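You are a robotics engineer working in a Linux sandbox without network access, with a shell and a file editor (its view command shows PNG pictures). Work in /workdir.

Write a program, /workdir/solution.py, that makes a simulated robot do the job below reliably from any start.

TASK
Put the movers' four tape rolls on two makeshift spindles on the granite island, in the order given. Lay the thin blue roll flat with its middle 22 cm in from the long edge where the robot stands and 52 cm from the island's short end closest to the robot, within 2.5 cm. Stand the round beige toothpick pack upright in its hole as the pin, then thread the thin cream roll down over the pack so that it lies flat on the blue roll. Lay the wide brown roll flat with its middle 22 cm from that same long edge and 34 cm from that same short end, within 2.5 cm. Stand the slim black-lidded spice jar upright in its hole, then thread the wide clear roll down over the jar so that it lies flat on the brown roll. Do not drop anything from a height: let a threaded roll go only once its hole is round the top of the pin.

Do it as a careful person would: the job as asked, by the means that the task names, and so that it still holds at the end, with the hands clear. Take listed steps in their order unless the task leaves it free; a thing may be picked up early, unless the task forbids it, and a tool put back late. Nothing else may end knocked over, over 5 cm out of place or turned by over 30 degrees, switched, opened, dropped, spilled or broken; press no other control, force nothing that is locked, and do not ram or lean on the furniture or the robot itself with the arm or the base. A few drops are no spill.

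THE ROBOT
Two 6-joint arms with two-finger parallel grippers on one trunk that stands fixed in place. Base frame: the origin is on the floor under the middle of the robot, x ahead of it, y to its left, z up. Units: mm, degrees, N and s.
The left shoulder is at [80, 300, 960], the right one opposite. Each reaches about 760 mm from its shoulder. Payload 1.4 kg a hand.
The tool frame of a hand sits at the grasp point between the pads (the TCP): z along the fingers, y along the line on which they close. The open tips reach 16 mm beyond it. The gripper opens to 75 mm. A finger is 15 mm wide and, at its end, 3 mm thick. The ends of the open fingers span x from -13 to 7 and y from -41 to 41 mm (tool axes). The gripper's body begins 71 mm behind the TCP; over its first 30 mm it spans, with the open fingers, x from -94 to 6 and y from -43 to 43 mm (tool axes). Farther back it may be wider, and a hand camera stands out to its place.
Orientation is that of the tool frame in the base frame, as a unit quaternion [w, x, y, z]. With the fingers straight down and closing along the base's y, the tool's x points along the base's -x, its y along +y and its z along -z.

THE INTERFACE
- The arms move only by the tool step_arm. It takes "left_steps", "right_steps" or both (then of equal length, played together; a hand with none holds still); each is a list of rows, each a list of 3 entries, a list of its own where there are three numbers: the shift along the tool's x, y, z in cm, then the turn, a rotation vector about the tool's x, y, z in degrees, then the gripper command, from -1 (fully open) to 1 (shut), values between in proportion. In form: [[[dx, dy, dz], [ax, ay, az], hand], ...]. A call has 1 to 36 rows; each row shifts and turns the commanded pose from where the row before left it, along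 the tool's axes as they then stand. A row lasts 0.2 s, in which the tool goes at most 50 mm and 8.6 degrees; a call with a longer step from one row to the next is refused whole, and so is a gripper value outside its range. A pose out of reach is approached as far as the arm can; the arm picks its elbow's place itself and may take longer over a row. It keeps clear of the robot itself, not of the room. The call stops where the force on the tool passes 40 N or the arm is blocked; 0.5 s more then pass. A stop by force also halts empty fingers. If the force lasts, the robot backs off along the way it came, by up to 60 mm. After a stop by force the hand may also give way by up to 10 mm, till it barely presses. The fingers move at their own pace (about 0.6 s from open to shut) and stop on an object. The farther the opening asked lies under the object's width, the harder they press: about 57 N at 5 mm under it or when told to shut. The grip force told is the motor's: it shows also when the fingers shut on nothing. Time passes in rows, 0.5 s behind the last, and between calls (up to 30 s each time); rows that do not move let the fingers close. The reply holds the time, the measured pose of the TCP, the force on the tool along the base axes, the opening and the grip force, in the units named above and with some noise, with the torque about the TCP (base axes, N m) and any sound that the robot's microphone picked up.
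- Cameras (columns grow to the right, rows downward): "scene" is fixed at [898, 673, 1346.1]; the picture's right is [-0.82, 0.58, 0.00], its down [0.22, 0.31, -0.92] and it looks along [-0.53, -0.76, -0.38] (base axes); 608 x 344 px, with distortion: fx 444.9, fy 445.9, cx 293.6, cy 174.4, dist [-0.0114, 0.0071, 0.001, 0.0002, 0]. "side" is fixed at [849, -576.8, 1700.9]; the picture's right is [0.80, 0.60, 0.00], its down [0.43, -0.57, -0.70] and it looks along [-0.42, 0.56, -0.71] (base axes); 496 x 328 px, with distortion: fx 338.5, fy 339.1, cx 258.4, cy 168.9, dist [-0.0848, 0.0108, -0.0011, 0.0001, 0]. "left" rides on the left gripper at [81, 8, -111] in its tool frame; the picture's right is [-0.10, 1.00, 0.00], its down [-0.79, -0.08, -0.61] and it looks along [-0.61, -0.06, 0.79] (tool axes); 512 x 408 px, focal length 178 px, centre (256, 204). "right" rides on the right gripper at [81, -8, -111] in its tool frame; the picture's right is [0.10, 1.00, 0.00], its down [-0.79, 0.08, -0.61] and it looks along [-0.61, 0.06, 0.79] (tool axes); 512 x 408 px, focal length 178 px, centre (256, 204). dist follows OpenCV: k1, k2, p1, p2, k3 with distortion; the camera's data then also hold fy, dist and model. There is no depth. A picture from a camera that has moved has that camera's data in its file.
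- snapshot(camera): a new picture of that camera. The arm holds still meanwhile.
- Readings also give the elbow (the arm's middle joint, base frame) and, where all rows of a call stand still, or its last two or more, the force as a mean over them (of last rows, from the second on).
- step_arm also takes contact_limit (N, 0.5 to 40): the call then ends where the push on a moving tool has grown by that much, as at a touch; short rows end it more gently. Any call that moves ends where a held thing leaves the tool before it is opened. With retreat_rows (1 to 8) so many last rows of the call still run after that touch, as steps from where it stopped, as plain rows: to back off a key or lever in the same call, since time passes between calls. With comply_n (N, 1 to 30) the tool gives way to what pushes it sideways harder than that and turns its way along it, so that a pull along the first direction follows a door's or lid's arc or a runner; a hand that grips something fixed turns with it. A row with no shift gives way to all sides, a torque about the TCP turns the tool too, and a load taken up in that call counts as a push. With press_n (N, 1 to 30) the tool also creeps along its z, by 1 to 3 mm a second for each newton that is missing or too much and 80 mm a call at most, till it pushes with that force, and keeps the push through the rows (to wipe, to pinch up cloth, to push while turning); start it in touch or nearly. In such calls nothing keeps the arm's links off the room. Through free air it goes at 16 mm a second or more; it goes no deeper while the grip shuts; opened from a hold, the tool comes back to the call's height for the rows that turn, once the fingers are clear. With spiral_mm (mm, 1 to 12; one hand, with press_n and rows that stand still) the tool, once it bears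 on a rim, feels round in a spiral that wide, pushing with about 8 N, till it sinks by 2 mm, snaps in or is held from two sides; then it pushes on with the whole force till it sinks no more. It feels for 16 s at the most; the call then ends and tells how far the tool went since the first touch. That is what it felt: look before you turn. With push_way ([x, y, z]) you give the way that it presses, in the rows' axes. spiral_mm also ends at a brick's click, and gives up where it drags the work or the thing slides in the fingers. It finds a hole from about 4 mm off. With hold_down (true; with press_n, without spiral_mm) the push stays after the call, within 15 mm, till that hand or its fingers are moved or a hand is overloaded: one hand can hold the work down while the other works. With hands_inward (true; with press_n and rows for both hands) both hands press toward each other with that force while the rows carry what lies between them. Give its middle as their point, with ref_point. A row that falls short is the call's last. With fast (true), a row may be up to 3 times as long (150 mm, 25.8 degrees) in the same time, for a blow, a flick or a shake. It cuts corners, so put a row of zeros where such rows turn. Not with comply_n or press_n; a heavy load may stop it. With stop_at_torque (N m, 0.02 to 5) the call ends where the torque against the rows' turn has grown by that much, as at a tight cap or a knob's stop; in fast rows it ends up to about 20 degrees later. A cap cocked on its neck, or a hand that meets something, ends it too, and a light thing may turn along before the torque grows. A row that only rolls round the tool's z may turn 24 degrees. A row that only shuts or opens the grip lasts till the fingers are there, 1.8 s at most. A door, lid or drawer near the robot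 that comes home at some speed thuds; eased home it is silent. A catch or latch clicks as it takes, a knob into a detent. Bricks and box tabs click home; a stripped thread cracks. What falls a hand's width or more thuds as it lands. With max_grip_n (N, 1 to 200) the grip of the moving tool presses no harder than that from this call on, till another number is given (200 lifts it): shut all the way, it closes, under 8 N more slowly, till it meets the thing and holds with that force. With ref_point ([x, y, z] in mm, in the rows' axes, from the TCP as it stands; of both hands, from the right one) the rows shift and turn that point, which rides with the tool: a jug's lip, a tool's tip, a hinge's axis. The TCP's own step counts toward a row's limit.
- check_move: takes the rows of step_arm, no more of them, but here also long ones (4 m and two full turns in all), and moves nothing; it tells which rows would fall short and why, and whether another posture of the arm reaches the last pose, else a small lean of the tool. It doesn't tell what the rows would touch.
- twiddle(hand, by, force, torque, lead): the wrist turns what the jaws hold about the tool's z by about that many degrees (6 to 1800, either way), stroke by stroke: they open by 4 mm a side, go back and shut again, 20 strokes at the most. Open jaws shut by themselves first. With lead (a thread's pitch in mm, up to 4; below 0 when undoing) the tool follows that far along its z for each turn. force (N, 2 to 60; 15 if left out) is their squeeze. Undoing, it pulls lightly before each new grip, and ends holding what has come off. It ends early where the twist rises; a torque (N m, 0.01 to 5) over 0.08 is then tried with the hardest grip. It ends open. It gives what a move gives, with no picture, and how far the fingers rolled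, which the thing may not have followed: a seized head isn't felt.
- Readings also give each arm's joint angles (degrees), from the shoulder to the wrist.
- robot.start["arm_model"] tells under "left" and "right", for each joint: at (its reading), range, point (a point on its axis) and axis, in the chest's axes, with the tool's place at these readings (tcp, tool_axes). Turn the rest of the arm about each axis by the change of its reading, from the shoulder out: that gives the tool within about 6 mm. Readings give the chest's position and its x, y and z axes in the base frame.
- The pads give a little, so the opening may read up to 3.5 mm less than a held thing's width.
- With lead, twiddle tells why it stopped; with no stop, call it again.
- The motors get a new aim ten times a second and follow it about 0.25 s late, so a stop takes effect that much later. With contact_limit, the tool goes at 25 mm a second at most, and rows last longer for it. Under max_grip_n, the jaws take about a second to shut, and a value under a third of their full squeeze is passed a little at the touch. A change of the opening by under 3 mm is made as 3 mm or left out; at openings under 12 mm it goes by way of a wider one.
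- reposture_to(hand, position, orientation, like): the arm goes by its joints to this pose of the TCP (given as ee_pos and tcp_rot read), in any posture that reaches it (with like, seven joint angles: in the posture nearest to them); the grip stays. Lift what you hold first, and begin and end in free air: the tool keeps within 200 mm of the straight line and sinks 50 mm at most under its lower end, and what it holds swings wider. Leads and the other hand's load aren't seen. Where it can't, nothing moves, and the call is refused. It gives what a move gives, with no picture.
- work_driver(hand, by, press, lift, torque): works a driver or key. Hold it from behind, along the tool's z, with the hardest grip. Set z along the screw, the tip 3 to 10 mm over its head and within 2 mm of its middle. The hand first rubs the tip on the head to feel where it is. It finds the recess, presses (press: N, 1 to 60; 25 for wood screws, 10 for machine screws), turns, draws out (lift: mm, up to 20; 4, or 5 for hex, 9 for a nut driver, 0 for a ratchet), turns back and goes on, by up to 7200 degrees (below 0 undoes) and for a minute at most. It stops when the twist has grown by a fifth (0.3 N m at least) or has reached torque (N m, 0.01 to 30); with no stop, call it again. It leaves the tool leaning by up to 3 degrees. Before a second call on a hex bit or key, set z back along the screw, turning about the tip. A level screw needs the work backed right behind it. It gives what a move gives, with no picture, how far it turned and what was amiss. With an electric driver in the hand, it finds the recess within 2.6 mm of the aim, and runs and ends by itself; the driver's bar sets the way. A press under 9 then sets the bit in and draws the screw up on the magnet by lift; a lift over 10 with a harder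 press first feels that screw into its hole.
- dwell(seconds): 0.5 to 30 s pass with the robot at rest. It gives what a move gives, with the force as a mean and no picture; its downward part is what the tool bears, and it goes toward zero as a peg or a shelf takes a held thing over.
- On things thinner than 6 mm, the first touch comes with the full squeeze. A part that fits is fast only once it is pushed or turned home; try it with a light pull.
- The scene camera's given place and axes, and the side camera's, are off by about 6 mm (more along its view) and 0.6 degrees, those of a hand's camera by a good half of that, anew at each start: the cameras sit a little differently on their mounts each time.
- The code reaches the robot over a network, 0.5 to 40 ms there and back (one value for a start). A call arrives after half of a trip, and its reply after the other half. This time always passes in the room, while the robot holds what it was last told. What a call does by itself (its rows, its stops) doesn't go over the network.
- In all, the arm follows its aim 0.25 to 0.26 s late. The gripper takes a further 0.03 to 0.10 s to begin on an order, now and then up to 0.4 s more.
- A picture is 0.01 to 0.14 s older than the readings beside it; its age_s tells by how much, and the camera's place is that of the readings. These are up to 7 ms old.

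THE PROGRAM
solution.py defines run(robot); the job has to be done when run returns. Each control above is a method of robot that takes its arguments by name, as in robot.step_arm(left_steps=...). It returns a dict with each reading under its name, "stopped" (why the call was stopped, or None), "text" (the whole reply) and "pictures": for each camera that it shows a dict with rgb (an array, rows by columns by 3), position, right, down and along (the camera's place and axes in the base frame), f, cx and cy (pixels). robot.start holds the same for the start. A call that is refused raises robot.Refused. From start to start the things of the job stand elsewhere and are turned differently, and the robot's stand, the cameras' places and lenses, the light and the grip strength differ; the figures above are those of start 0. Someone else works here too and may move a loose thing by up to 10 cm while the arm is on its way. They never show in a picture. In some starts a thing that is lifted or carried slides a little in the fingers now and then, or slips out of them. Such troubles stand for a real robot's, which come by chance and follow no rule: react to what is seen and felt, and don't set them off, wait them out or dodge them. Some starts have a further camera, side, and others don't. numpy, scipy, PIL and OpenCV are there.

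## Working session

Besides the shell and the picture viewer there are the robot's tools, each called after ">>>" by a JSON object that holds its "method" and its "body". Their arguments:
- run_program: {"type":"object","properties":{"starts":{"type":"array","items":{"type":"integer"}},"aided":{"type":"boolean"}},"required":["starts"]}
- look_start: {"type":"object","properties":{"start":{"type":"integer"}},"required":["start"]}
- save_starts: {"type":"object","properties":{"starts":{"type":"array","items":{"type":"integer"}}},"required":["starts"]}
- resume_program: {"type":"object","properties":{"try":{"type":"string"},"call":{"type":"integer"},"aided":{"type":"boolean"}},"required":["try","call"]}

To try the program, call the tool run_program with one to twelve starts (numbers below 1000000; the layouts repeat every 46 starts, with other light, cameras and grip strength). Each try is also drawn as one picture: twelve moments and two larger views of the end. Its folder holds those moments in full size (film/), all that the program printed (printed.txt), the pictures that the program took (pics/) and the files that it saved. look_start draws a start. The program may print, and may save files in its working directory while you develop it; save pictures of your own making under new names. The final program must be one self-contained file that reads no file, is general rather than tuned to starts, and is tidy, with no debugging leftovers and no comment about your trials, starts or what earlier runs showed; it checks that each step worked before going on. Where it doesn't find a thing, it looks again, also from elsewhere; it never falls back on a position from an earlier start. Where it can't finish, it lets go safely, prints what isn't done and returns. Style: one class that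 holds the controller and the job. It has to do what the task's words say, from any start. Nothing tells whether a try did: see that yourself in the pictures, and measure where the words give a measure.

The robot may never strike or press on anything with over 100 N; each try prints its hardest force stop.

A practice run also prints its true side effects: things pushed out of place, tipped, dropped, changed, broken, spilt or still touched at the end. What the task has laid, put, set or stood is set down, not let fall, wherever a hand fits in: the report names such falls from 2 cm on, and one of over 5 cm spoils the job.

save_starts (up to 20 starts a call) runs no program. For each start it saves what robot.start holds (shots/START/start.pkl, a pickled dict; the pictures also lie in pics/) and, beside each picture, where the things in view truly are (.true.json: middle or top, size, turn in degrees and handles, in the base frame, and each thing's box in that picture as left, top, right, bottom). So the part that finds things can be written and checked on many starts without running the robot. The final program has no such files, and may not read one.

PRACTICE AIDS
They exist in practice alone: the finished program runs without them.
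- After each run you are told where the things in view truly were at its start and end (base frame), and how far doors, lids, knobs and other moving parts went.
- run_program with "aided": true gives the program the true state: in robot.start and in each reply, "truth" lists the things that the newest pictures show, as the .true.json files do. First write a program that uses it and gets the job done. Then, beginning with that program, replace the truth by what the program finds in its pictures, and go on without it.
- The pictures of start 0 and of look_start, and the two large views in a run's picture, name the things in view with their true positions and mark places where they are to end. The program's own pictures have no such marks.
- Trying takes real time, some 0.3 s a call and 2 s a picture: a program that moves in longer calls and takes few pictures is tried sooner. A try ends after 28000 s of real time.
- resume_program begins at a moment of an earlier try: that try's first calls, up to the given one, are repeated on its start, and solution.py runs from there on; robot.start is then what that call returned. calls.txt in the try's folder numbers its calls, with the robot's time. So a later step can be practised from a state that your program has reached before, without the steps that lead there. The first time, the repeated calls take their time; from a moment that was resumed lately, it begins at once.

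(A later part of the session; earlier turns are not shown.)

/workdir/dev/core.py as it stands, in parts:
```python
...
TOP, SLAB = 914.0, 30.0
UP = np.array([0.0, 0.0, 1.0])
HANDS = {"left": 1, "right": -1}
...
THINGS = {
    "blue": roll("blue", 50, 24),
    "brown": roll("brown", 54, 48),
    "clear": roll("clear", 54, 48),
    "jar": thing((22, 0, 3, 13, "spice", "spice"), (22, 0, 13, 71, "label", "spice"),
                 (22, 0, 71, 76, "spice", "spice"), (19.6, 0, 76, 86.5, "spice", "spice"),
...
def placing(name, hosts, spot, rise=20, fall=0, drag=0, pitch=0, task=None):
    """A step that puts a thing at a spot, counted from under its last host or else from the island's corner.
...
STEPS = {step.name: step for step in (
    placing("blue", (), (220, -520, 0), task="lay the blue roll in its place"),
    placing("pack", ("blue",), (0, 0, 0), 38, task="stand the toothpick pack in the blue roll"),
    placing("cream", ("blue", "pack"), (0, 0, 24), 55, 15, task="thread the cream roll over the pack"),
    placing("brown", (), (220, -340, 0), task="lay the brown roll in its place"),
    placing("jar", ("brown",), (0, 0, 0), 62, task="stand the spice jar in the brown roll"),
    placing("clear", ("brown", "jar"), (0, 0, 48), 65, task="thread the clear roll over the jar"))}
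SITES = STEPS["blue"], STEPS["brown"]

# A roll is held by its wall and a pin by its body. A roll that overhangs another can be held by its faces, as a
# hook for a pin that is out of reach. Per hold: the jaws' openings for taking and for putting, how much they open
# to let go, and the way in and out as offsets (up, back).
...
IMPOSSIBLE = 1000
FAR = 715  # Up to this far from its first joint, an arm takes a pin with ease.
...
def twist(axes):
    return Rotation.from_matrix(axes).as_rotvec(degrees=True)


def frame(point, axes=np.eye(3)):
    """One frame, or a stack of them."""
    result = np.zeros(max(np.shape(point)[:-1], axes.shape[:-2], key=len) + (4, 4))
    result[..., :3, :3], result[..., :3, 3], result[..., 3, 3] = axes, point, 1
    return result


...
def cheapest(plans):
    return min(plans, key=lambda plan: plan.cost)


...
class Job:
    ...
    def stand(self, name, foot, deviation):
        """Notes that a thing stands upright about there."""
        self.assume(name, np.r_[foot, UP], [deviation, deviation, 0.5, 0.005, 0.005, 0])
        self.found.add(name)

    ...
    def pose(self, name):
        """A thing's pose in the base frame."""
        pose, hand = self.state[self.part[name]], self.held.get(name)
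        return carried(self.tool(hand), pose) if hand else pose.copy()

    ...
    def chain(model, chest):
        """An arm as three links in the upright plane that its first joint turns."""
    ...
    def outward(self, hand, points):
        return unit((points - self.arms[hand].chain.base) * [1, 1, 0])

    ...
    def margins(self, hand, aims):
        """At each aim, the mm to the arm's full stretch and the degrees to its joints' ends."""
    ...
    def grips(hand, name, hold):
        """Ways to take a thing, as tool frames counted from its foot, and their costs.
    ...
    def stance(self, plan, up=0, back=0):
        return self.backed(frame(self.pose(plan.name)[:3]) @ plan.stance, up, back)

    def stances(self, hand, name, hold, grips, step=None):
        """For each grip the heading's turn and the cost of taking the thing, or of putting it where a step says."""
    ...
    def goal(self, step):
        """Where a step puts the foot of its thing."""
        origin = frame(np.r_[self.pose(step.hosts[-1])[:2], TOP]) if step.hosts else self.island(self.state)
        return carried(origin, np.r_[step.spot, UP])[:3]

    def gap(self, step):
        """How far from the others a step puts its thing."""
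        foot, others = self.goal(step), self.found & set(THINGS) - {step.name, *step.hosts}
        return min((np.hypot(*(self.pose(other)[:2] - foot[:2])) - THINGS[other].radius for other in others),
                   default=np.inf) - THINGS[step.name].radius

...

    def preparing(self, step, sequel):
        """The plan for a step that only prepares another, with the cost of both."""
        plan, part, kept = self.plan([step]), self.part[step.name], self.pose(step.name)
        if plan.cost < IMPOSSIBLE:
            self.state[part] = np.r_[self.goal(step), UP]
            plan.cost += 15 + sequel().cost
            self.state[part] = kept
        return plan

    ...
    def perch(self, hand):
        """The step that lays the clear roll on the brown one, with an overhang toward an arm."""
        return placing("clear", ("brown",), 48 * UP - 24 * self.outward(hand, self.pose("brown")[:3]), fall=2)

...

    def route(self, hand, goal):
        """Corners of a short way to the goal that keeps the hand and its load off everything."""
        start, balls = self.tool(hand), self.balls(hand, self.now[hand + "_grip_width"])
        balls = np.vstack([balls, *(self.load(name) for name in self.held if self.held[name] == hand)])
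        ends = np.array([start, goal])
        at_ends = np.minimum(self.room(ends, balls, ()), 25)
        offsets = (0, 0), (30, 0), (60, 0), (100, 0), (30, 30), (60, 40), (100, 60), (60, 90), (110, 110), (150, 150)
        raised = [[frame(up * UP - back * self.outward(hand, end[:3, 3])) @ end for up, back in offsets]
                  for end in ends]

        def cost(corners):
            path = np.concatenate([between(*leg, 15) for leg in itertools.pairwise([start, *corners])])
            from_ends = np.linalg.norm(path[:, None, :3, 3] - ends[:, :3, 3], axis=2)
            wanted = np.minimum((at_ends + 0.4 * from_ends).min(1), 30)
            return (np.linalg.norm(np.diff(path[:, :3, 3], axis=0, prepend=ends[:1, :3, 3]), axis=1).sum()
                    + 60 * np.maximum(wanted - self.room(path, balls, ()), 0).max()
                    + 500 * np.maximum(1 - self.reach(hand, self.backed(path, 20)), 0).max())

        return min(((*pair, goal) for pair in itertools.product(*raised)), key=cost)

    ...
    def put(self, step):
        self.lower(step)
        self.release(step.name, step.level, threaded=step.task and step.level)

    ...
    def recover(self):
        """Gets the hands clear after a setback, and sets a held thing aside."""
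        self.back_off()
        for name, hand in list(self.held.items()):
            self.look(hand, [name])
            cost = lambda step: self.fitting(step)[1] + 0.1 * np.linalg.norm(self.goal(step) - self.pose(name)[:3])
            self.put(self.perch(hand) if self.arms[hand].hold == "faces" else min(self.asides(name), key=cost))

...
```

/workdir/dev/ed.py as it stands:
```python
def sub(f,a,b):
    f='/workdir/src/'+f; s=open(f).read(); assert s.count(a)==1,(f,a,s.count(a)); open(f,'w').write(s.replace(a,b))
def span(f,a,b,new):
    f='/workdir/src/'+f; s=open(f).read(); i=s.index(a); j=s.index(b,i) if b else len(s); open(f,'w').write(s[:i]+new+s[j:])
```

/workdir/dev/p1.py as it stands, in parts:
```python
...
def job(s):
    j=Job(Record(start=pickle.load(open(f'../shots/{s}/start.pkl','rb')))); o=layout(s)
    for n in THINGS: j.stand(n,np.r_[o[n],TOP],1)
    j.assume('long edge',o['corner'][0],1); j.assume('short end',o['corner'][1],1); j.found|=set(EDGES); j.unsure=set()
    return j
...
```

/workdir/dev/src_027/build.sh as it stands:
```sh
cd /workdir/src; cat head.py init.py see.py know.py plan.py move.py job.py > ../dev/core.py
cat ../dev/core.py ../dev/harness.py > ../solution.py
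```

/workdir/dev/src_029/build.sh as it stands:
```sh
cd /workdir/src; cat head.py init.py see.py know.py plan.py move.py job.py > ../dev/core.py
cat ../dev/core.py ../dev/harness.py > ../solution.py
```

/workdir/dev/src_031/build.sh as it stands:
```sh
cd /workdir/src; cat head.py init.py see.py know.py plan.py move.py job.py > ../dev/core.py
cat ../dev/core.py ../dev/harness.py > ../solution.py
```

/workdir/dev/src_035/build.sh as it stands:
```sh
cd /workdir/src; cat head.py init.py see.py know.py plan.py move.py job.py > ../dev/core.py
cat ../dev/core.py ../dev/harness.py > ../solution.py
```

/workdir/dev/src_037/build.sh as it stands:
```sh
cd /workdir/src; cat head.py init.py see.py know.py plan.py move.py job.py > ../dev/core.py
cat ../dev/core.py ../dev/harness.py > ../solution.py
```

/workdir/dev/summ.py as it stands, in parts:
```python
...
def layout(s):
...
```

```bash
cd /workdir/dev; export OMP_NUM_THREADS=1; cat summ.py | head -30; python p1.py $(seq 0 45); python - <<'E'
from p1 import *
for s in range(46):
    o=layout(s); j=job(s)
    print(s,{k:np.round(v).astype(int).tolist() for k,v in o.items()}, 'jar', round(min(np.hypot(*(j.pose('jar')[:3]-a.chain.base)[:2]) for a in j.arms.values())), 'pack', round(min(np.hypot(*(j.pose('pack')[:3]-a.chain.base)[:2]) for a in j.arms.values())))
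E
```

```text
import json,glob,pickle,sys,os,numpy as np
def layout(s):
    th={}
    for f in glob.glob(f'/workdir/shots/{s}/pics/*.true.json'):
        for t in json.load(open(f))['things']:
            th[(t['name'],tuple(t.get('centre',t.get('top'))))]=t
    g=lambda n:sorted([k[1] for k in th if k[0]==n],key=lambda c:c[1])
    m=g('masking tape roll'); p=g('packing tape roll'); c=g('near corner of the island')[0]
    o=dict(cream=m[0],blue=m[1],brown=p[0],clear=p[1],pack=g('toothpick pack')[0],jar=g('paprika jar')[0])
    o={k:np.array(v[:2]) for k,v in o.items()}
    o['corner']=np.array([c[0]-160,c[1]+430])
    o['g1']=o['corner']+[220,-520]; o['g2']=o['corner']+[220,-340]
    return o
if __name__=='__main__':
  for s in sorted(int(x) for x in os.listdir('shots')):
    d=pickle.load(open(f'shots/{s}/start.pkl','rb')); o=layout(s)
    r=lambda k,sg:int(np.hypot(o[k][0]-60,o[k][1]-300*sg))
    print(s,len(d['pictures']),o['corner'].astype(int),' '.join(f"{k}{tuple(int(v) for v in o[k])}:{r(k,1)}/{r(k,-1)}" for k in ['g1','blue','pack','cream','g2','brown','jar','clear']).replace(', ',','))
0: blue r35/10 pack r56/13 cream r41/9 brown l29/6 jar l50/10 clear l41/8 0.2s
1: blue r26/8 pack r48/13 cream r32/8 brown l35/8 jar l50/10 clear l47/10 0.2s
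2: blue r35/10 pack r60/14 cream r41/9 brown l29/6 jar l62/18 clear l41/8 0.2s
3: blue r23/7 pack r44/12 cream r29/7 brown r38/8 jar l64/14 clear l56/13 0.2s
4: blue r47/12 pack r60/14 cream r53/14 brown l35/7 jar l70/18 clear l47/11 0.2s
5: blue r35/10 pack r48/13 cream r41/9 brown l29/6 jar l60/17 clear l41/8 0.2s
6: blue r38/11 pack r54/13 cream r44/11 brown l41/8 jar l74/19 clear l53/11 0.2s
7: blue r38/11 pack r60/14 cream r44/11 brown l41/8 clear^ l41/86 clearHOOK l82/62 clear*[ 460. -130.] l44/38 jar l70/14 clear l53/11 10.3s
8: blue r35/10 pack r52/13 cream r41/9 brown l29/6 jar l56/16 clear l41/8 0.2s
9: blue r35/10 pack r46/12 cream r41/9 brown l29/6 jar l52/10 clear l41/8 0.2s
10: blue r44/11 pack r58/14 cream r50/11 brown l38/8 jar l62/14 clear l50/10 0.2s
11: blue r35/10 pack r58/14 cream r41/9 brown l29/6 jar l54/11 clear l41/8 0.2s
12: blue r32/9 pack r58/15 cream r41/9 brown l50/10 jar l76/15 clear l56/22 0.2s
13: blue r29/9 pack r48/13 cream r38/9 brown l32/6 jar l50/10 clear l44/9 0.2s
14: blue r32/9 pack r58/15 cream r41/9 brown r47/10 jar l84/49 clear l56/22 0.2s
15: blue r32/9 pack r52/16 cream r38/11 brown r41/8 clear^ l56/105 clearHOOK l82/62 clear*[ 460. -510.] r44/39 jar l74/15 clear r50/11 9.1s
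16: blue r23/7 pack r42/12 cream r35/8 brown r35/7 clear*[ 410. -100.] l32/43 jar l80/22 clear r47/9 3.5s
17: blue r38/11 pack r64/17 cream r44/11 brown l41/8 clear*[ 460. -130.] l47/72 jar l82/47 clear l53/11 3.3s
18: blue r35/10 pack r62/15 cream r44/10 brown l44/9 jar l76/17 clear l56/12 0.2s
19: blue r26/8 pack r46/12 cream r32/8 brown l35/8 jar l52/10 clear l47/10 0.2s
20: blue l47/12 pack r64/18 cream r53/14 brown l35/7 jar l80/37 clear l47/10 0.2s
21: blue r44/12 pack r52/13 cream r50/12 brown l23/5 jar l50/10 clear l38/8 0.2s
22: blue r44/11 pack r62/14 cream r50/11 brown l38/8 jar l54/11 clear l50/10 0.2s
23: blue r20/7 pack r50/13 cream r41/9 brown r26/6 clear*[410.  40.] l47/78 jar l84/53 clear r41/8 6.8s
24: blue r35/10 pack r62/14 cream r44/10 brown l44/9 jar l80/27 clear l56/12 0.2s
25: blue r35/10 pack r58/14 cream r41/9 brown l29/6 jar l50/10 clear l41/9 0.2s
26: blue r35/10 pack r62/14 cream r41/9 brown l29/6 jar l52/10 clear l41/9 0.2s
27: blue r44/11 pack r64/16 cream r50/11 brown l38/8 jar l64/13 clear l50/10 0.2s
28: blue r29/9 pack r44/12 cream r38/9 brown l32/6 jar l54/11 clear l44/10 0.2s
29: blue r35/10 pack r46/12 cream r41/9 brown l29/6 jar l52/11 clear l41/8 0.2s
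30: blue r26/8 pack r58/14 cream r38/9 brown l35/8 jar l72/15 clear l47/11 0.2s
31: blue r26/8 pack r46/12 cream r32/8 brown l35/8 jar l48/10 clear l47/10 0.2s
32: blue r35/10 pack r58/14 cream r41/9 brown l29/6 jar l52/10 clear l41/8 0.1s
33: blue r44/11 pack r66/28 cream r50/11 brown l38/8 jar l82/33 clear l50/10 0.2s
34: blue l47/12 pack r62/14 cream r53/14 brown l35/7 jar l82/35 clear l47/10 0.2s
35: blue r29/9 pack r52/13 cream r38/9 brown l32/6 jar l70/19 clear l44/9 0.2s
36: blue r35/10 pack r48/13 cream r41/9 brown l29/6 jar l62/13 clear l41/8 0.2s
37: blue r35/10 pack r52/13 cream r41/9 brown l29/6 jar l54/11 clear l41/8 0.2s
38: blue r38/11 pack r56/13 cream r44/11 brown l41/8 jar l86/236 clear l53/11 2.8s
39: blue r38/11 pack r64/23 cream r47/11 brown l41/8 jar l66/14 clear l53/11 0.1s
40: blue r44/11 pack r66/46 cream r50/11 brown l38/8 jar l78/25 clear l50/10 0.2s
41: blue r38/11 pack r66/33 cream r47/11 brown l41/8 jar l86/180 clear l53/11 2.9s
42: blue r38/11 pack r60/14 cream r44/11 brown l41/8 jar l80/23 clear l53/11 0.2s
43: blue r44/11 pack r64/18 cream r50/11 brown l38/8 jar l80/25 clear l50/10 0.2s
44: blue l26/8 pack l46/12 cream l44/10 brown l23/5 jar l62/12 clear l44/9 0.1s
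45: blue r26/8 pack r44/12 cream r32/8 brown l35/8 jar l66/16 clear l47/10 0.2s
0 {'cream': [606, -233], 'blue': [392, -105], 'brown': [398, 236], 'clear': [597, 298], 'pack': [685, -110], 'jar': [640, 101], 'corner': [330, 480], 'g1': [550, -40], 'g2': [550, 140]} jar 613 pack 653
1 {'cream': [497, -336], 'blue': [450, -153], 'brown': [449, 118], 'clear': [570, 290], 'pack': [650, -140], 'jar': [652, 149], 'corner': [330, 380], 'g1': [550, -140], 'g2': [550, 40]} jar 611 pack 611
2 {'cream': [561, -250], 'blue': [487, -117], 'brown': [415, 234], 'clear': [588, 301], 'pack': [698, -110], 'jar': [695, 130], 'corner': [330, 480], 'g1': [550, -40], 'g2': [550, 140]} jar 657 pack 666
3 {'cream': [448, -385], 'blue': [409, -261], 'brown': [516, 31], 'clear': [570, 186], 'pack': [650, -244], 'jar': [685, 56], 'corner': [330, 280], 'g1': [550, -240], 'g2': [550, -60]} jar 671 pack 593
4 {'cream': [620, -227], 'blue': [567, -89], 'brown': [482, 207], 'clear': [626, 341], 'pack': [700, -117], 'jar': [714, 109], 'corner': [380, 530], 'g1': [600, 10], 'g2': [600, 190]} jar 681 pack 666
5 {'cream': [570, -249], 'blue': [394, -169], 'brown': [457, 105], 'clear': [604, 306], 'pack': [650, -139], 'jar': [687, 125], 'corner': [330, 480], 'g1': [550, -40], 'g2': [550, 140]} jar 651 pack 611
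6 {'cream': [620, -327], 'blue': [455, -253], 'brown': [473, 95], 'clear': [632, 286], 'pack': [700, -217], 'jar': [726, 96], 'corner': [380, 430], 'g1': [600, -90], 'g2': [600, 90]} jar 697 pack 646
7 {'cream': [614, -304], 'blue': [502, -157], 'brown': [598, 192], 'clear': [620, 314], 'pack': [700, -116], 'jar': [829, 267], 'corner': [380, 430], 'g1': [600, -90], 'g2': [600, 90]} jar 770 pack 666
8 {'cream': [591, -245], 'blue': [430, -129], 'brown': [456, 210], 'clear': [570, 349], 'pack': [650, -81], 'jar': [703, 364], 'corner': [330, 480], 'g1': [550, -40], 'g2': [550, 140]} jar 646 pack 629
9 {'cream': [570, -259], 'blue': [482, -131], 'brown': [477, 138], 'clear': [561, 335], 'pack': [650, -149], 'jar': [659, 136], 'corner': [330, 480], 'g1': [550, -40], 'g2': [550, 140]} jar 621 pack 609
10 {'cream': [620, -262], 'blue': [492, -97], 'brown': [481, 273], 'clear': [632, 314], 'pack': [700, -152], 'jar': [695, 136], 'corner': [380, 480], 'g1': [600, -40], 'g2': [600, 140]} jar 656 pack 657
11 {'cream': [616, -220], 'blue': [410, -102], 'brown': [392, 190], 'clear': [587, 304], 'pack': [696, -110], 'jar': [673, 178], 'corner': [330, 480], 'g1': [550, -40], 'g2': [550, 140]} jar 625 pack 664
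12 {'cream': [588, -403], 'blue': [425, -220], 'brown': [469, 183], 'clear': [620, 235], 'pack': [700, -195], 'jar': [731, 68], 'corner': [380, 330], 'g1': [600, -190], 'g2': [600, -10]} jar 710 pack 649
13 {'cream': [584, -235], 'blue': [373, -118], 'brown': [373, 188], 'clear': [570, 299], 'pack': [650, -131], 'jar': [653, 168], 'corner': [330, 430], 'g1': [550, -90], 'g2': [550, 90]} jar 608 pack 614
14 {'cream': [624, -354], 'blue': [467, -214], 'brown': [453, 89], 'clear': [620, 228], 'pack': [700, -202], 'jar': [781, 175], 'corner': [380, 330], 'g1': [600, -190], 'g2': [600, -10]} jar 732 pack 647
15 {'cream': [582, -420], 'blue': [424, -304], 'brown': [447, 59], 'clear': [620, 131], 'pack': [700, -299], 'jar': [808, 113], 'corner': [380, 230], 'g1': [600, -290], 'g2': [600, -110]} jar 771 pack 640
16 {'cream': [593, -446], 'blue': [493, -284], 'brown': [503, -8], 'clear': [570, 149], 'pack': [650, -281], 'jar': [758, 85], 'corner': [330, 280], 'g1': [550, -240], 'g2': [550, -60]} jar 731 pack 590
17 {'cream': [601, -283], 'blue': [461, -135], 'brown': [535, 116], 'clear': [659, 269], 'pack': [736, -160], 'jar': [811, 259], 'corner': [380, 430], 'g1': [600, -90], 'g2': [600, 90]} jar 752 pack 690
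18 {'cream': [655, -320], 'blue': [519, -146], 'brown': [484, 174], 'clear': [643, 248], 'pack': [735, -210], 'jar': [714, 41], 'corner': [380, 380], 'g1': [600, -140], 'g2': [600, 40]} jar 703 pack 681
19 {'cream': [595, -353], 'blue': [371, -126], 'brown': [418, 161], 'clear': [570, 268], 'pack': [650, -162], 'jar': [677, 256], 'corner': [330, 380], 'g1': [550, -140], 'g2': [550, 40]} jar 618 pack 606
20 {'cream': [577, -173], 'blue': [441, -70], 'brown': [455, 178], 'clear': [517, 334], 'pack': [700, -89], 'jar': [742, 152], 'corner': [380, 530], 'g1': [600, 10], 'g2': [600, 190]} jar 698 pack 674
21 {'cream': [570, -181], 'blue': [450, -141], 'brown': [436, 190], 'clear': [589, 457], 'pack': [650, -71], 'jar': [670, 328], 'corner': [330, 580], 'g1': [550, 60], 'g2': [550, 240]} jar 611 pack 633
22 {'cream': [635, -213], 'blue': [523, -32], 'brown': [451, 217], 'clear': [620, 352], 'pack': [700, -78], 'jar': [684, 258], 'corner': [380, 480], 'g1': [600, -40], 'g2': [600, 140]} jar 625 pack 677
23 {'cream': [591, -536], 'blue': [456, -428], 'brown': [400, 10], 'clear': [607, 59], 'pack': [679, -410], 'jar': [762, 23], 'corner': [330, 180], 'g1': [550, -340], 'g2': [550, -160]} jar 755 pack 629
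24 {'cream': [650, -320], 'blue': [514, -197], 'brown': [430, 95], 'clear': [651, 247], 'pack': [730, -210], 'jar': [745, 44], 'corner': [380, 380], 'g1': [600, -140], 'g2': [600, 40]} jar 731 pack 676
25 {'cream': [611, -220], 'blue': [447, -126], 'brown': [374, 257], 'clear': [610, 332], 'pack': [691, -110], 'jar': [660, 201], 'corner': [330, 480], 'g1': [550, -40], 'g2': [550, 140]} jar 608 pack 659
26 {'cream': [626, -220], 'blue': [471, -140], 'brown': [471, 141], 'clear': [545, 291], 'pack': [706, -110], 'jar': [668, 206], 'corner': [330, 480], 'g1': [550, -40], 'g2': [550, 140]} jar 615 pack 673
27 {'cream': [608, -256], 'blue': [487, -96], 'brown': [474, 244], 'clear': [620, 370], 'pack': [700, -60], 'jar': [730, 257], 'corner': [380, 480], 'g1': [600, -40], 'g2': [600, 140]} jar 671 pack 684
28 {'cream': [535, -309], 'blue': [508, -171], 'brown': [437, 174], 'clear': [597, 238], 'pack': [650, -193], 'jar': [654, 109], 'corner': [330, 430], 'g1': [550, -90], 'g2': [550, 90]} jar 624 pack 599
29 {'cream': [542, -241], 'blue': [387, -132], 'brown': [412, 160], 'clear': [536, 324], 'pack': [650, -160], 'jar': [671, 181], 'corner': [330, 480], 'g1': [550, -40], 'g2': [550, 140]} jar 622 pack 606
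30 {'cream': [629, -320], 'blue': [490, -246], 'brown': [457, 48], 'clear': [566, 191], 'pack': [709, -210], 'jar': [752, 226], 'corner': [330, 380], 'g1': [550, -140], 'g2': [550, 40]} jar 696 pack 655
31 {'cream': [589, -333], 'blue': [445, -153], 'brown': [425, 154], 'clear': [570, 281], 'pack': [650, -149], 'jar': [551, 164], 'corner': [330, 380], 'g1': [550, -140], 'g2': [550, 40]} jar 510 pack 609
32 {'cream': [543, -226], 'blue': [471, -52], 'brown': [459, 297], 'clear': [605, 334], 'pack': [689, -110], 'jar': [658, 151], 'corner': [330, 480], 'g1': [550, -40], 'g2': [550, 140]} jar 616 pack 657
33 {'cream': [657, -220], 'blue': [505, -97], 'brown': [540, 168], 'clear': [621, 352], 'pack': [737, -110], 'jar': [732, 76], 'corner': [380, 480], 'g1': [600, -40], 'g2': [600, 140]} jar 709 pack 703
34 {'cream': [611, -204], 'blue': [494, -66], 'brown': [461, 315], 'clear': [654, 372], 'pack': [700, -98], 'jar': [759, 121], 'corner': [380, 530], 'g1': [600, 10], 'g2': [600, 190]} jar 722 pack 671
35 {'cream': [563, -273], 'blue': [408, -190], 'brown': [427, 178], 'clear': [607, 281], 'pack': [683, -160], 'jar': [680, 47], 'corner': [330, 430], 'g1': [550, -90], 'g2': [550, 90]} jar 670 pack 639
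36 {'cream': [541, -259], 'blue': [412, -142], 'brown': [409, 264], 'clear': [590, 337], 'pack': [650, -138], 'jar': [688, 145], 'corner': [330, 480], 'g1': [550, -40], 'g2': [550, 140]} jar 647 pack 612
37 {'cream': [581, -238], 'blue': [436, -151], 'brown': [453, 200], 'clear': [597, 358], 'pack': [650, -62], 'jar': [674, 189], 'corner': [330, 480], 'g1': [550, -40], 'g2': [550, 140]} jar 624 pack 636
38 {'cream': [620, -313], 'blue': [510, -186], 'brown': [424, 134], 'clear': [569, 306], 'pack': [700, -203], 'jar': [767, -13], 'corner': [380, 430], 'g1': [600, -90], 'g2': [600, 90]} jar 763 pack 647
39 {'cream': [664, -270], 'blue': [511, -170], 'brown': [505, 171], 'clear': [664, 270], 'pack': [744, -160], 'jar': [712, 125], 'corner': [380, 430], 'g1': [600, -90], 'g2': [600, 90]} jar 675 pack 698
40 {'cream': [671, -220], 'blue': [471, -65], 'brown': [464, 204], 'clear': [576, 352], 'pack': [751, -110], 'jar': [721, 75], 'corner': [380, 480], 'g1': [600, -40], 'g2': [600, 140]} jar 698 pack 716
41 {'cream': [674, -270], 'blue': [470, -131], 'brown': [493, 110], 'clear': [541, 260], 'pack': [754, -160], 'jar': [782, 45], 'corner': [380, 430], 'g1': [600, -90], 'g2': [600, 90]} jar 766 pack 708
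42 {'cream': [635, -251], 'blue': [431, -148], 'brown': [567, 175], 'clear': [620, 319], 'pack': [700, -111], 'jar': [762, 274], 'corner': [380, 430], 'g1': [600, -90], 'g2': [600, 90]} jar 703 pack 667
43 {'cream': [659, -233], 'blue': [485, -131], 'brown': [439, 247], 'clear': [608, 350], 'pack': [726, -110], 'jar': [765, 325], 'corner': [380, 480], 'g1': [600, -40], 'g2': [600, 140]} jar 706 pack 693
44 {'cream': [577, 10], 'blue': [400, 100], 'brown': [505, 436], 'clear': [570, 579], 'pack': [650, 149], 'jar': [700, 470], 'corner': [330, 680], 'g1': [550, 160], 'g2': [550, 340]} jar 662 pack 609
45 {'cream': [552, -360], 'blue': [374, -265], 'brown': [395, 142], 'clear': [596, 233], 'pack': [650, -243], 'jar': [676, 30], 'corner': [330, 380], 'g1': [550, -140], 'g2': [550, 40]} jar 672 pack 593
```

```bash
cd /workdir/dev; export OMP_NUM_THREADS=1; python - <<'E'
from p1 import *
j=job(38)
print(j.arms['left'].chain)
for n in THINGS:
    if n not in('brown','clear'): j.stand(n,np.array([900,-600,TOP]),1)
for r in range(380,680,20):
    j.stand('brown',np.array([60+r,300,TOP]),1)
    j.stand('clear',j.goal(j.perch('left')),1)
    g,c=j.grips('left','clear','faces')
    t,cost=j.stances('left','clear','faces',g)
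    t2,cost2=j.stances('left','clear','faces',g,j.perch('left'))
    p=Record(name='clear',stance=frame(np.zeros(3),t[0])@g[0])
    print(r,cost,cost2,twist(t[0]),[np.round(j.margins('left',j.stance(p,*o))) for o in ((0,0),(0,45),(40,90),(20,95))])
E
```

```text
namespace(base=array([ 60., 300., 919.]), shoulder=(20.00053+960j), links=array([ 36.+262.j, 233. -96.j,   1. -74.j]), at=array([  8., 118.,  54.]), limits=array([[-88., 118.],
       [  2., 175.],
       [-88.,  88.]]), wrist=array([ -44.,   -0., -166.]))
380 [9.] [9.] [ 0.  0. 20.] [array([386.,  10.]), array([403.,   6.]), array([356.,   7.]), array([367.,   6.])]
400 [7.] [9.] [ 0.  0. 20.] [array([373.,  13.]), array([395.,   8.]), array([367.,  12.]), array([381.,  11.])]
420 [7.] [8.] [ 0.  0. 20.] [array([358.,  17.]), array([383.,  11.]), array([368.,  15.]), array([383.,  11.])]
440 [7.] [7.] [ 0.  0. 20.] [array([342.,  20.]), array([371.,  14.]), array([363.,  16.]), array([378.,  12.])]
460 [6.] [7.] [ 0.  0. 10.] [array([355.,  18.]), array([391.,   9.]), array([391.,   9.]), array([409.,   5.])]
480 [5.] [7.] [ 0.  0. -0.] [array([356.,  17.]), array([397.,   8.]), array([399.,   7.]), array([419.,   3.])]
500 [5.] [7.] [ 0.  0. -0.] [array([338.,  21.]), array([379.,  12.]), array([389.,  10.]), array([407.,   5.])]
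520 [5.] [7.] [ 0.  0. -0.] [array([320.,  26.]), array([362.,  16.]), array([376.,  13.]), array([393.,   9.])]
540 [5.] [7.] [ 0.  0. -0.] [array([301.,  26.]), array([343.,  20.]), array([362.,  16.]), array([378.,  12.])]
560 [5.] [7.] [ 0.  0. -0.] [array([282.,  26.]), array([325.,  25.]), array([346.,  20.]), array([362.,  16.])]
580 [5.] [7.] [ 0.  0. -0.] [array([263.,  26.]), array([306.,  26.]), array([330.,  23.]), array([344.,  20.])]
600 [5.] [7.] [ 0.  0. -0.] [array([243.,  26.]), array([287.,  26.]), array([313.,  26.]), array([327.,  24.])]
620 [5.] [7.] [ 0.  0. -0.] [array([224.,  26.]), array([268.,  26.]), array([296.,  26.]), array([309.,  26.])]
640 [5.] [7.] [ 0.  0. -0.] [array([204.,  26.]), array([248.,  26.]), array([278.,  26.]), array([290.,  26.])]
660 [5.] [7.] [ 0.  0. -0.] [array([185.,  26.]), array([229.,  26.]), array([260.,  26.]), array([272.,  26.])]
```

```bash
cd /workdir/src; export OMP_NUM_THREADS=1; cat ../dev/ed.py; PYTHONPATH=../dev python - <<'E'
from ed import *
span('plan.py','    def preparing(self, step, sequel):','    def route(self, hand, goal):','''    def cost_after(self, step, sequel):
        """What the plan that `sequel` gives would cost once a step is made."""
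        part, kept = self.part[step.name], self.pose(step.name)
        self.state[part] = np.r_[self.goal(step), UP]
        cost = sequel().cost
        self.state[part] = kept
        return cost

    def preparing(self, step, sequel):
        """The plan for a step that only prepares another, with the cost of both."""
        plan = self.plan([step])
        if plan.cost < IMPOSSIBLE:
            plan.cost += 15 + self.cost_after(step, sequel)
        return plan

    def asides(self, name):
        """Steps that set a thing aside at a free place."""
        steps = [placing(name, (), (x, y, 0)) for x in (80, 150, 220) for y in range(-740, -79, 60)]
        return [step for step in steps if self.gap(step) > 35
                and all(np.linalg.norm(np.subtract(step.spot, site.spot)) > 140 for site in SITES)]

    def unblocking(self, step, sequel):
        """The plan that `sequel` gives or, if that is costly, one that sets this step's thing or a later one aside."""
        best = sequel()
        for name in list(STEPS)[list(STEPS).index(step.name):]:
            for aside in self.asides(name) if best.cost > 50 else ():
                best = cheapest([best, self.preparing(aside, sequel)])
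        return best

    def direct(self, step):
        return self.unblocking(step, lambda: self.plan([step]))

    def distance(self, name, hand):
        return np.hypot(*(self.pose(name)[:3] - self.arms[hand].chain.base)[:2])

    def perch(self, name, hand):
        """The step that lays one wide roll on the other, with an overhang toward an arm."""
        return placing(name, (PERCHES[name],), 48 * UP - 24 * self.outward(hand, self.pose(PERCHES[name])[:3]), fall=2)

    def hooking(self, pin):
        """The plan that hooks a pin with a wide roll, or that first lays the roll ready for it."""
        def hook(name, hand):
            drag = self.distance(pin, hand) - FAR + 35
            noose = placing(name, (pin,), 26 * UP, THINGS[pin].height - 8, drag=drag, pitch=8)
            return self.plan([noose, self.perch(name, hand)], [hand], "faces")

        ways = [(name, hand) for name in PERCHES for hand in HANDS]
        return cheapest([hook(*way) for way in ways]
                        + [self.preparing(self.perch(*way), lambda: hook(*way)) for way in ways])

    def choose(self, step):
        """The next carry toward a step. A pin that stands too far off is hooked first, before its roll bars the way."""
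        best = self.direct(step)
        for site, pin in SPINDLES:
            if step.name in (site, pin) and min(self.distance(pin, hand) for hand in HANDS) > FAR:
                misses = sum(pin in setback and "fingers" in setback for setback in self.setbacks)
                worth = self.cost_after(STEPS[site], lambda: self.direct(STEPS[pin])) - 35 + 40 * misses
                if worth > 20 and (hook := self.unblocking(STEPS[site], lambda: self.hooking(pin))).cost < worth:
                    best = hook
        if best.cost >= IMPOSSIBLE:
            self.unsure.add(step.name)
            raise RuntimeError(f"the {step.name} is out of reach or hemmed in")
        return best

''')
sub('head.py','SITES = STEPS["blue"], STEPS["brown"]\n','SITES = STEPS["blue"], STEPS["brown"]\nSPINDLES = ("blue", "pack"), ("brown", "jar")\nPERCHES = {"clear": "brown", "brown": "clear"}\n')
sub('job.py','self.put(self.perch(hand) if','self.put(self.perch(name, hand) if')
E
sh build.sh; cd ../dev; cp core.py ../solution.py; python p1.py 7 12 14 15 16 17 23 24 34 38 40 41
```

```text
def sub(f,a,b):
    f='/workdir/src/'+f; s=open(f).read(); assert s.count(a)==1,(f,a,s.count(a)); open(f,'w').write(s.replace(a,b))
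def span(f,a,b,new):
    f='/workdir/src/'+f; s=open(f).read(); i=s.index(a); j=s.index(b,i) if b else len(s); open(f,'w').write(s[:i]+new+s[j:])
7: blue r38/11 pack r60/14 cream r44/11 clear^ l38/50 clearHOOK l82/23 clear*[460. -70.] l38/31 brown l41/8 jar l70/14 clear l53/11 13.5s
12: blue r32/9 pack r58/15 cream r41/9 brown l50/10 jar l76/15 clear l56/22 0.2s
14: blue r32/9 pack r58/15 cream r41/9 brown r47/10 jar l84/49 clear l56/22 0.2s
15: blue r32/9 pack r52/16 cream r38/11 clear^ l44/48 clearHOOK l82/23 clear*[ 460. -510.] r38/31 brown r41/8 jar l74/15 clear r50/11 7.7s
16: blue r23/7 pack r42/12 cream r35/8 brown r35/7 clear*[ 410. -100.] l32/43 jar l80/22 clear r47/9 9.0s
17: blue r38/11 pack r64/17 cream r44/11 brown l41/8 clear*[ 460. -130.] l47/72 jar l82/47 clear l53/11 9.0s
23: blue r20/7 pack r50/13 cream r41/9 brown r26/6 clear*[410.  40.] l47/78 jar l84/53 clear r41/8 15.1s
24: blue r35/10 pack r62/14 cream r44/10 brown l44/9 jar l80/27 clear l56/12 0.4s
34: blue l47/12 pack r62/14 cream r53/14 brown l35/7 jar l82/35 clear l47/10 0.2s
38: blue r38/11 pack r56/13 cream r44/11 brown^ l29/44 brownHOOK l82/23 brown l41/8 jar r78/19 clear l53/11 5.3s
40: blue r44/11 pack r66/46 cream r50/11 brown l38/8 jar l78/25 clear l50/10 0.2s
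41: blue r38/11 pack r66/33 cream r47/11 brown^ l23/43 brownHOOK l82/22 brown l41/8 jar l82/38 clear l53/11 5.0s
```

```bash
cd /workdir/src; sh build.sh; cat ../dev/n.sh
```

```text
# usage: n.sh RUN PATTERN COUNT
awk "/$2/{f=1} f" /workdir/runs/$1/notes.txt | sed -E 's/ \|.*//; s/<genexpr>:[0-9]+<?//g; s/:[0-9]+//g' | cut -c1-190 | head -$3
```

>>> {"method": "run_program", "body": {"starts": [38,41,7,15], "aided": true}}

```text
start 38: the program ran to its end; ended at 583 s after 544 calls; force stops 0; side effects: spare tape tipped; spare tape on the floor; picture: runs/039_start38/film.png
truly, at the start (base frame, mm): masking tape roll middle [510.0, -186.0, 926.0], turned -86.0 degrees; near corner of the island top [540.0, 0.0, 914.0], turned -90.0 degrees; toothpick pack middle [700.0, -203.0, 947.0], turned -90.0 degrees; masking tape roll middle [620.0, -313.0, 926.0], turned -90.0 degrees; packing tape roll middle [424.0, 134.0, 938.0], turned 173.0 degrees; paprika jar middle [767.0, -13.0, 964.0], turned -91.0 degrees; packing tape roll middle [569.0, 306.0, 938.0], turned 39.0 degrees; cutlery top drawer middle [599.0, 90.0, 769.0], slid to 0.0 (shut 0.0, open 430.0); toddler drawer middle [597.0, -610.0, 768.0], slid to 0.0 (shut 0.0, open 430.0)
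truly, at the end (base frame, mm): 
truly, parts that move: cutlery top drawer slides from 0 (shut) to 430 (open) mm: 0 at the start, 0 to 0 on the way, 0 at the end; toddler drawer slides from 0 (shut) to 430 (open) mm: 0 at the start, 0 to 0 on the way, 0 at the end; cutlery second drawer slides from 0 (shut) to 430 (open) mm: 0 at the start, 0 to 0 on the way, 0 at the end; wipes tub lid turns from 0 (shut) to 110 (open) degrees: -0 at the start, -0 to -0 on the way, -0 at the end
Setback: the blue is not where it was
PICK brown left cost 44 
PICK brown left cost 23 
Setback: the brown cannot be put down as it is held
PICK brown left cost 27 
Setback: the brown is not in sight
PICK brown left cost 26 
Setback: the brown does not go down
PICK brown left cost 48 
Setback: the brown is not in sight
PICK brown left cost 49 
Setback: the brown is not in sight
PICK clear left cost 49 
Setback: the clear is not in sight
PICK clear left cost 48 
Setback: the clear is not in sight
PICK clear left cost 53 
  REPLY 461 {'stopped': None, 'clock': 488.5, 'heard': 'thud'}
Setback: the place for the clear is not as it was
Stopped: not found: brown
Not done: lay the brown roll in its place; stand the spice jar in the brown roll; thread the clear roll over the jar
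VERDICT

start 41: the program ran to its end; ended at 376 s after 378 calls; force stops 0; side effects: spare tape tipped; spare tape doesn't lie flat; picture: runs/039_start41/film.png
truly, at the start (base frame, mm): masking tape roll middle [470.0, -131.0, 926.0], turned 78.0 degrees; near corner of the island top [540.0, 0.0, 914.0], turned -90.0 degrees; toothpick pack middle [754.0, -160.0, 947.0], turned -90.0 degrees; masking tape roll middle [674.0, -270.0, 926.0], turned -90.0 degrees; packing tape roll middle [493.0, 110.0, 938.0], turned 78.0 degrees; paprika jar middle [782.0, 45.0, 964.0], turned 8.0 degrees; packing tape roll middle [541.0, 260.0, 938.0], turned 28.0 degrees; cutlery top drawer middle [599.0, 90.0, 769.0], slid to 0.0 (shut 0.0, open 430.0); toddler drawer middle [597.0, -610.0, 768.0], slid to 0.0 (shut 0.0, open 430.0)
truly, at the end (base frame, mm): masking tape roll middle [604.0, -93.0, 926.0], turned 77.0 degrees; near corner of the island top [540.0, 0.0, 914.0], turned -90.0 degrees; toothpick pack middle [607.0, -96.0, 947.0], turned -81.0 degrees; masking tape roll middle [606.0, -91.0, 950.0], turned -69.0 degrees; packing tape roll middle [450.0, 281.0, 968.0], turned -179.0 degrees; paprika jar middle [716.0, 108.0, 966.0], turned 3.0 degrees; packing tape roll middle [565.0, 258.0, 938.0], turned 29.0 degrees; drinking glass middle [720.0, -500.0, 969.0], turned -90.0 degrees; cutlery top drawer middle [599.0, 90.0, 769.0], slid to 0.0 (shut 0.0, open 430.0)
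truly, parts that move: cutlery top drawer slides from 0 (shut) to 430 (open) mm: 0 at the start, 0 to 0 on the way, 0 at the end; toddler drawer slides from 0 (shut) to 430 (open) mm: 0 at the start, 0 to 0 on the way, 0 at the end; cutlery second drawer slides from 0 (shut) to 430 (open) mm: 0 at the start, 0 to 0 on the way, 0 at the end; wipes tub lid turns from 0 (shut) to 110 (open) degrees: -0 at the start, -0 to -0 on the way, -0 at the end
PICK brown left cost 43 
PICK brown left cost 23 
Setback: the brown does not line up
Setback: the brown does not line up
Setback: the brown cannot be put down as it is held
Setback: the brown cannot be put down as it is held
Setback: the brown cannot be put down as it is held
Setback: the brown cannot be put down as it is held
Setback: the brown cannot be put down as it is held
Stopped: the brown cannot be put down as it is held
  REPLY 377 {'stopped': None, 'clock': 375.9, 'left hand out of reach, approached as far as the arm can': "row 1 (row 1: the arm would meet the robot's body; short by 7.0 mm and 0.0 degrees)"}
Stopped: the left arm cannot get there
Not done: lay the brown roll in its place; stand the spice jar in the brown roll; thread the clear roll over the jar
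VERDICT mask(4,-3,12) mask(6,-1,36) toot(7,-6,33) pack(-35,168,24) pack(-150,191,54)t90 papr(116,18,52)t12

start 7: the program ran to its end; ended at 507 s after 502 calls; force stops 0; side effects: none; picture: runs/039_start7/film.png
truly, at the start (base frame, mm): masking tape roll middle [502.0, -157.0, 926.0], turned 6.0 degrees; near corner of the island top [540.0, 0.0, 914.0], turned -90.0 degrees; toothpick pack middle [700.0, -116.0, 947.0], turned -90.0 degrees; masking tape roll middle [614.0, -304.0, 926.0], turned -146.0 degrees; packing tape roll middle [598.0, 192.0, 938.0], turned -91.0 degrees; paprika jar middle [829.0, 267.0, 964.0], turned -116.0 degrees; packing tape roll middle [620.0, 314.0, 938.0], turned -90.0 degrees; cutlery top drawer middle [599.0, 90.0, 769.0], slid to 0.0 (shut 0.0, open 430.0); toddler drawer middle [597.0, -610.0, 768.0], slid to 0.0 (shut 0.0, open 430.0)
truly, at the end (base frame, mm): masking tape roll middle [603.0, -92.0, 926.0], turned 11.0 degrees; near corner of the island top [540.0, 0.0, 914.0], turned -90.0 degrees; toothpick pack middle [605.0, -95.0, 947.0], turned -97.0 degrees; masking tape roll middle [604.0, -92.0, 950.0], turned -125.0 degrees; packing tape roll middle [602.0, 84.0, 938.0], turned -90.0 degrees; paprika jar middle [603.0, 83.0, 964.0], turned -143.0 degrees; packing tape roll middle [600.0, 81.0, 986.0], turned -125.0 degrees; drinking glass middle [720.0, -500.0, 969.0], turned -90.0 degrees
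truly, parts that move: cutlery top drawer slides from 0 (shut) to 430 (open) mm: 0 at the start, 0 to 0 on the way, 0 at the end; toddler drawer slides from 0 (shut) to 430 (open) mm: 0 at the start, 0 to 0 on the way, 0 at the end; cutlery second drawer slides from 0 (shut) to 430 (open) mm: 0 at the start, 0 to 0 on the way, 0 at the end; wipes tub lid turns from 0 (shut) to 110 (open) degrees: -0 at the start, -0 to -0 on the way, -0 at the end
PICK clear left cost 51 
PICK clear left cost 26 
PICK clear left cost 31 
  REPLY 490 {'stopped': None, 'clock': 494.8, 'left hand out of reach, approached as far as the arm can': "row 1 (row 1: the arm can't take that pose from this posture; short by 0.0 mm and 4.0 degrees)"}
Both spindles are done.
VERDICT mask(3,-2,12) mask(4,-2,36) toot(5,-5,33) pack(2,-6,24) pack(0,-9,72) papr(3,-7,50)

start 15: the program ran to its end; ended at 591 s after 579 calls; force stops 0; side effects: none; picture: runs/039_start15/film.png
truly, at the start (base frame, mm): masking tape roll middle [424.0, -304.0, 926.0], turned -177.0 degrees; near corner of the island top [540.0, -200.0, 914.0], turned -90.0 degrees; toothpick pack middle [700.0, -299.0, 947.0], turned -90.0 degrees; masking tape roll middle [582.0, -420.0, 926.0], turned 114.0 degrees; packing tape roll middle [447.0, 59.0, 938.0], turned -141.0 degrees; paprika jar middle [808.0, 113.0, 964.0], turned 86.0 degrees; packing tape roll middle [620.0, 131.0, 938.0], turned -90.0 degrees
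truly, at the end (base frame, mm): masking tape roll middle [603.0, -294.0, 926.0], turned -172.0 degrees; near corner of the island top [540.0, -200.0, 914.0], turned -90.0 degrees; toothpick pack middle [604.0, -295.0, 947.0], turned -90.0 degrees; masking tape roll middle [602.0, -292.0, 950.0], turned 90.0 degrees; packing tape roll middle [605.0, -116.0, 938.0], turned -167.0 degrees; paprika jar middle [609.0, -120.0, 964.0], turned 58.0 degrees; packing tape roll middle [606.0, -116.0, 986.0], turned -103.0 degrees
truly, parts that move: cutlery top drawer slides from 0 (shut) to 430 (open) mm: 0 at the start, 0 to 0 on the way, 0 at the end; cutlery second drawer slides from 0 (shut) to 430 (open) mm: 0 at the start, 0 to 0 on the way, 0 at the end; toddler drawer slides from 0 (shut) to 430 (open) mm: 0 at the start, 0 to 0 on the way, 0 at the end
PICK clear left cost 48 
PICK clear left cost 26 
PICK clear right cost 31
Both spindles are done.
VERDICT mask(3,-4,12) mask(2,-2,36) toot(4,-5,33) pack(5,-6,24) pack(6,-6,72) papr(9,-10,50)
```

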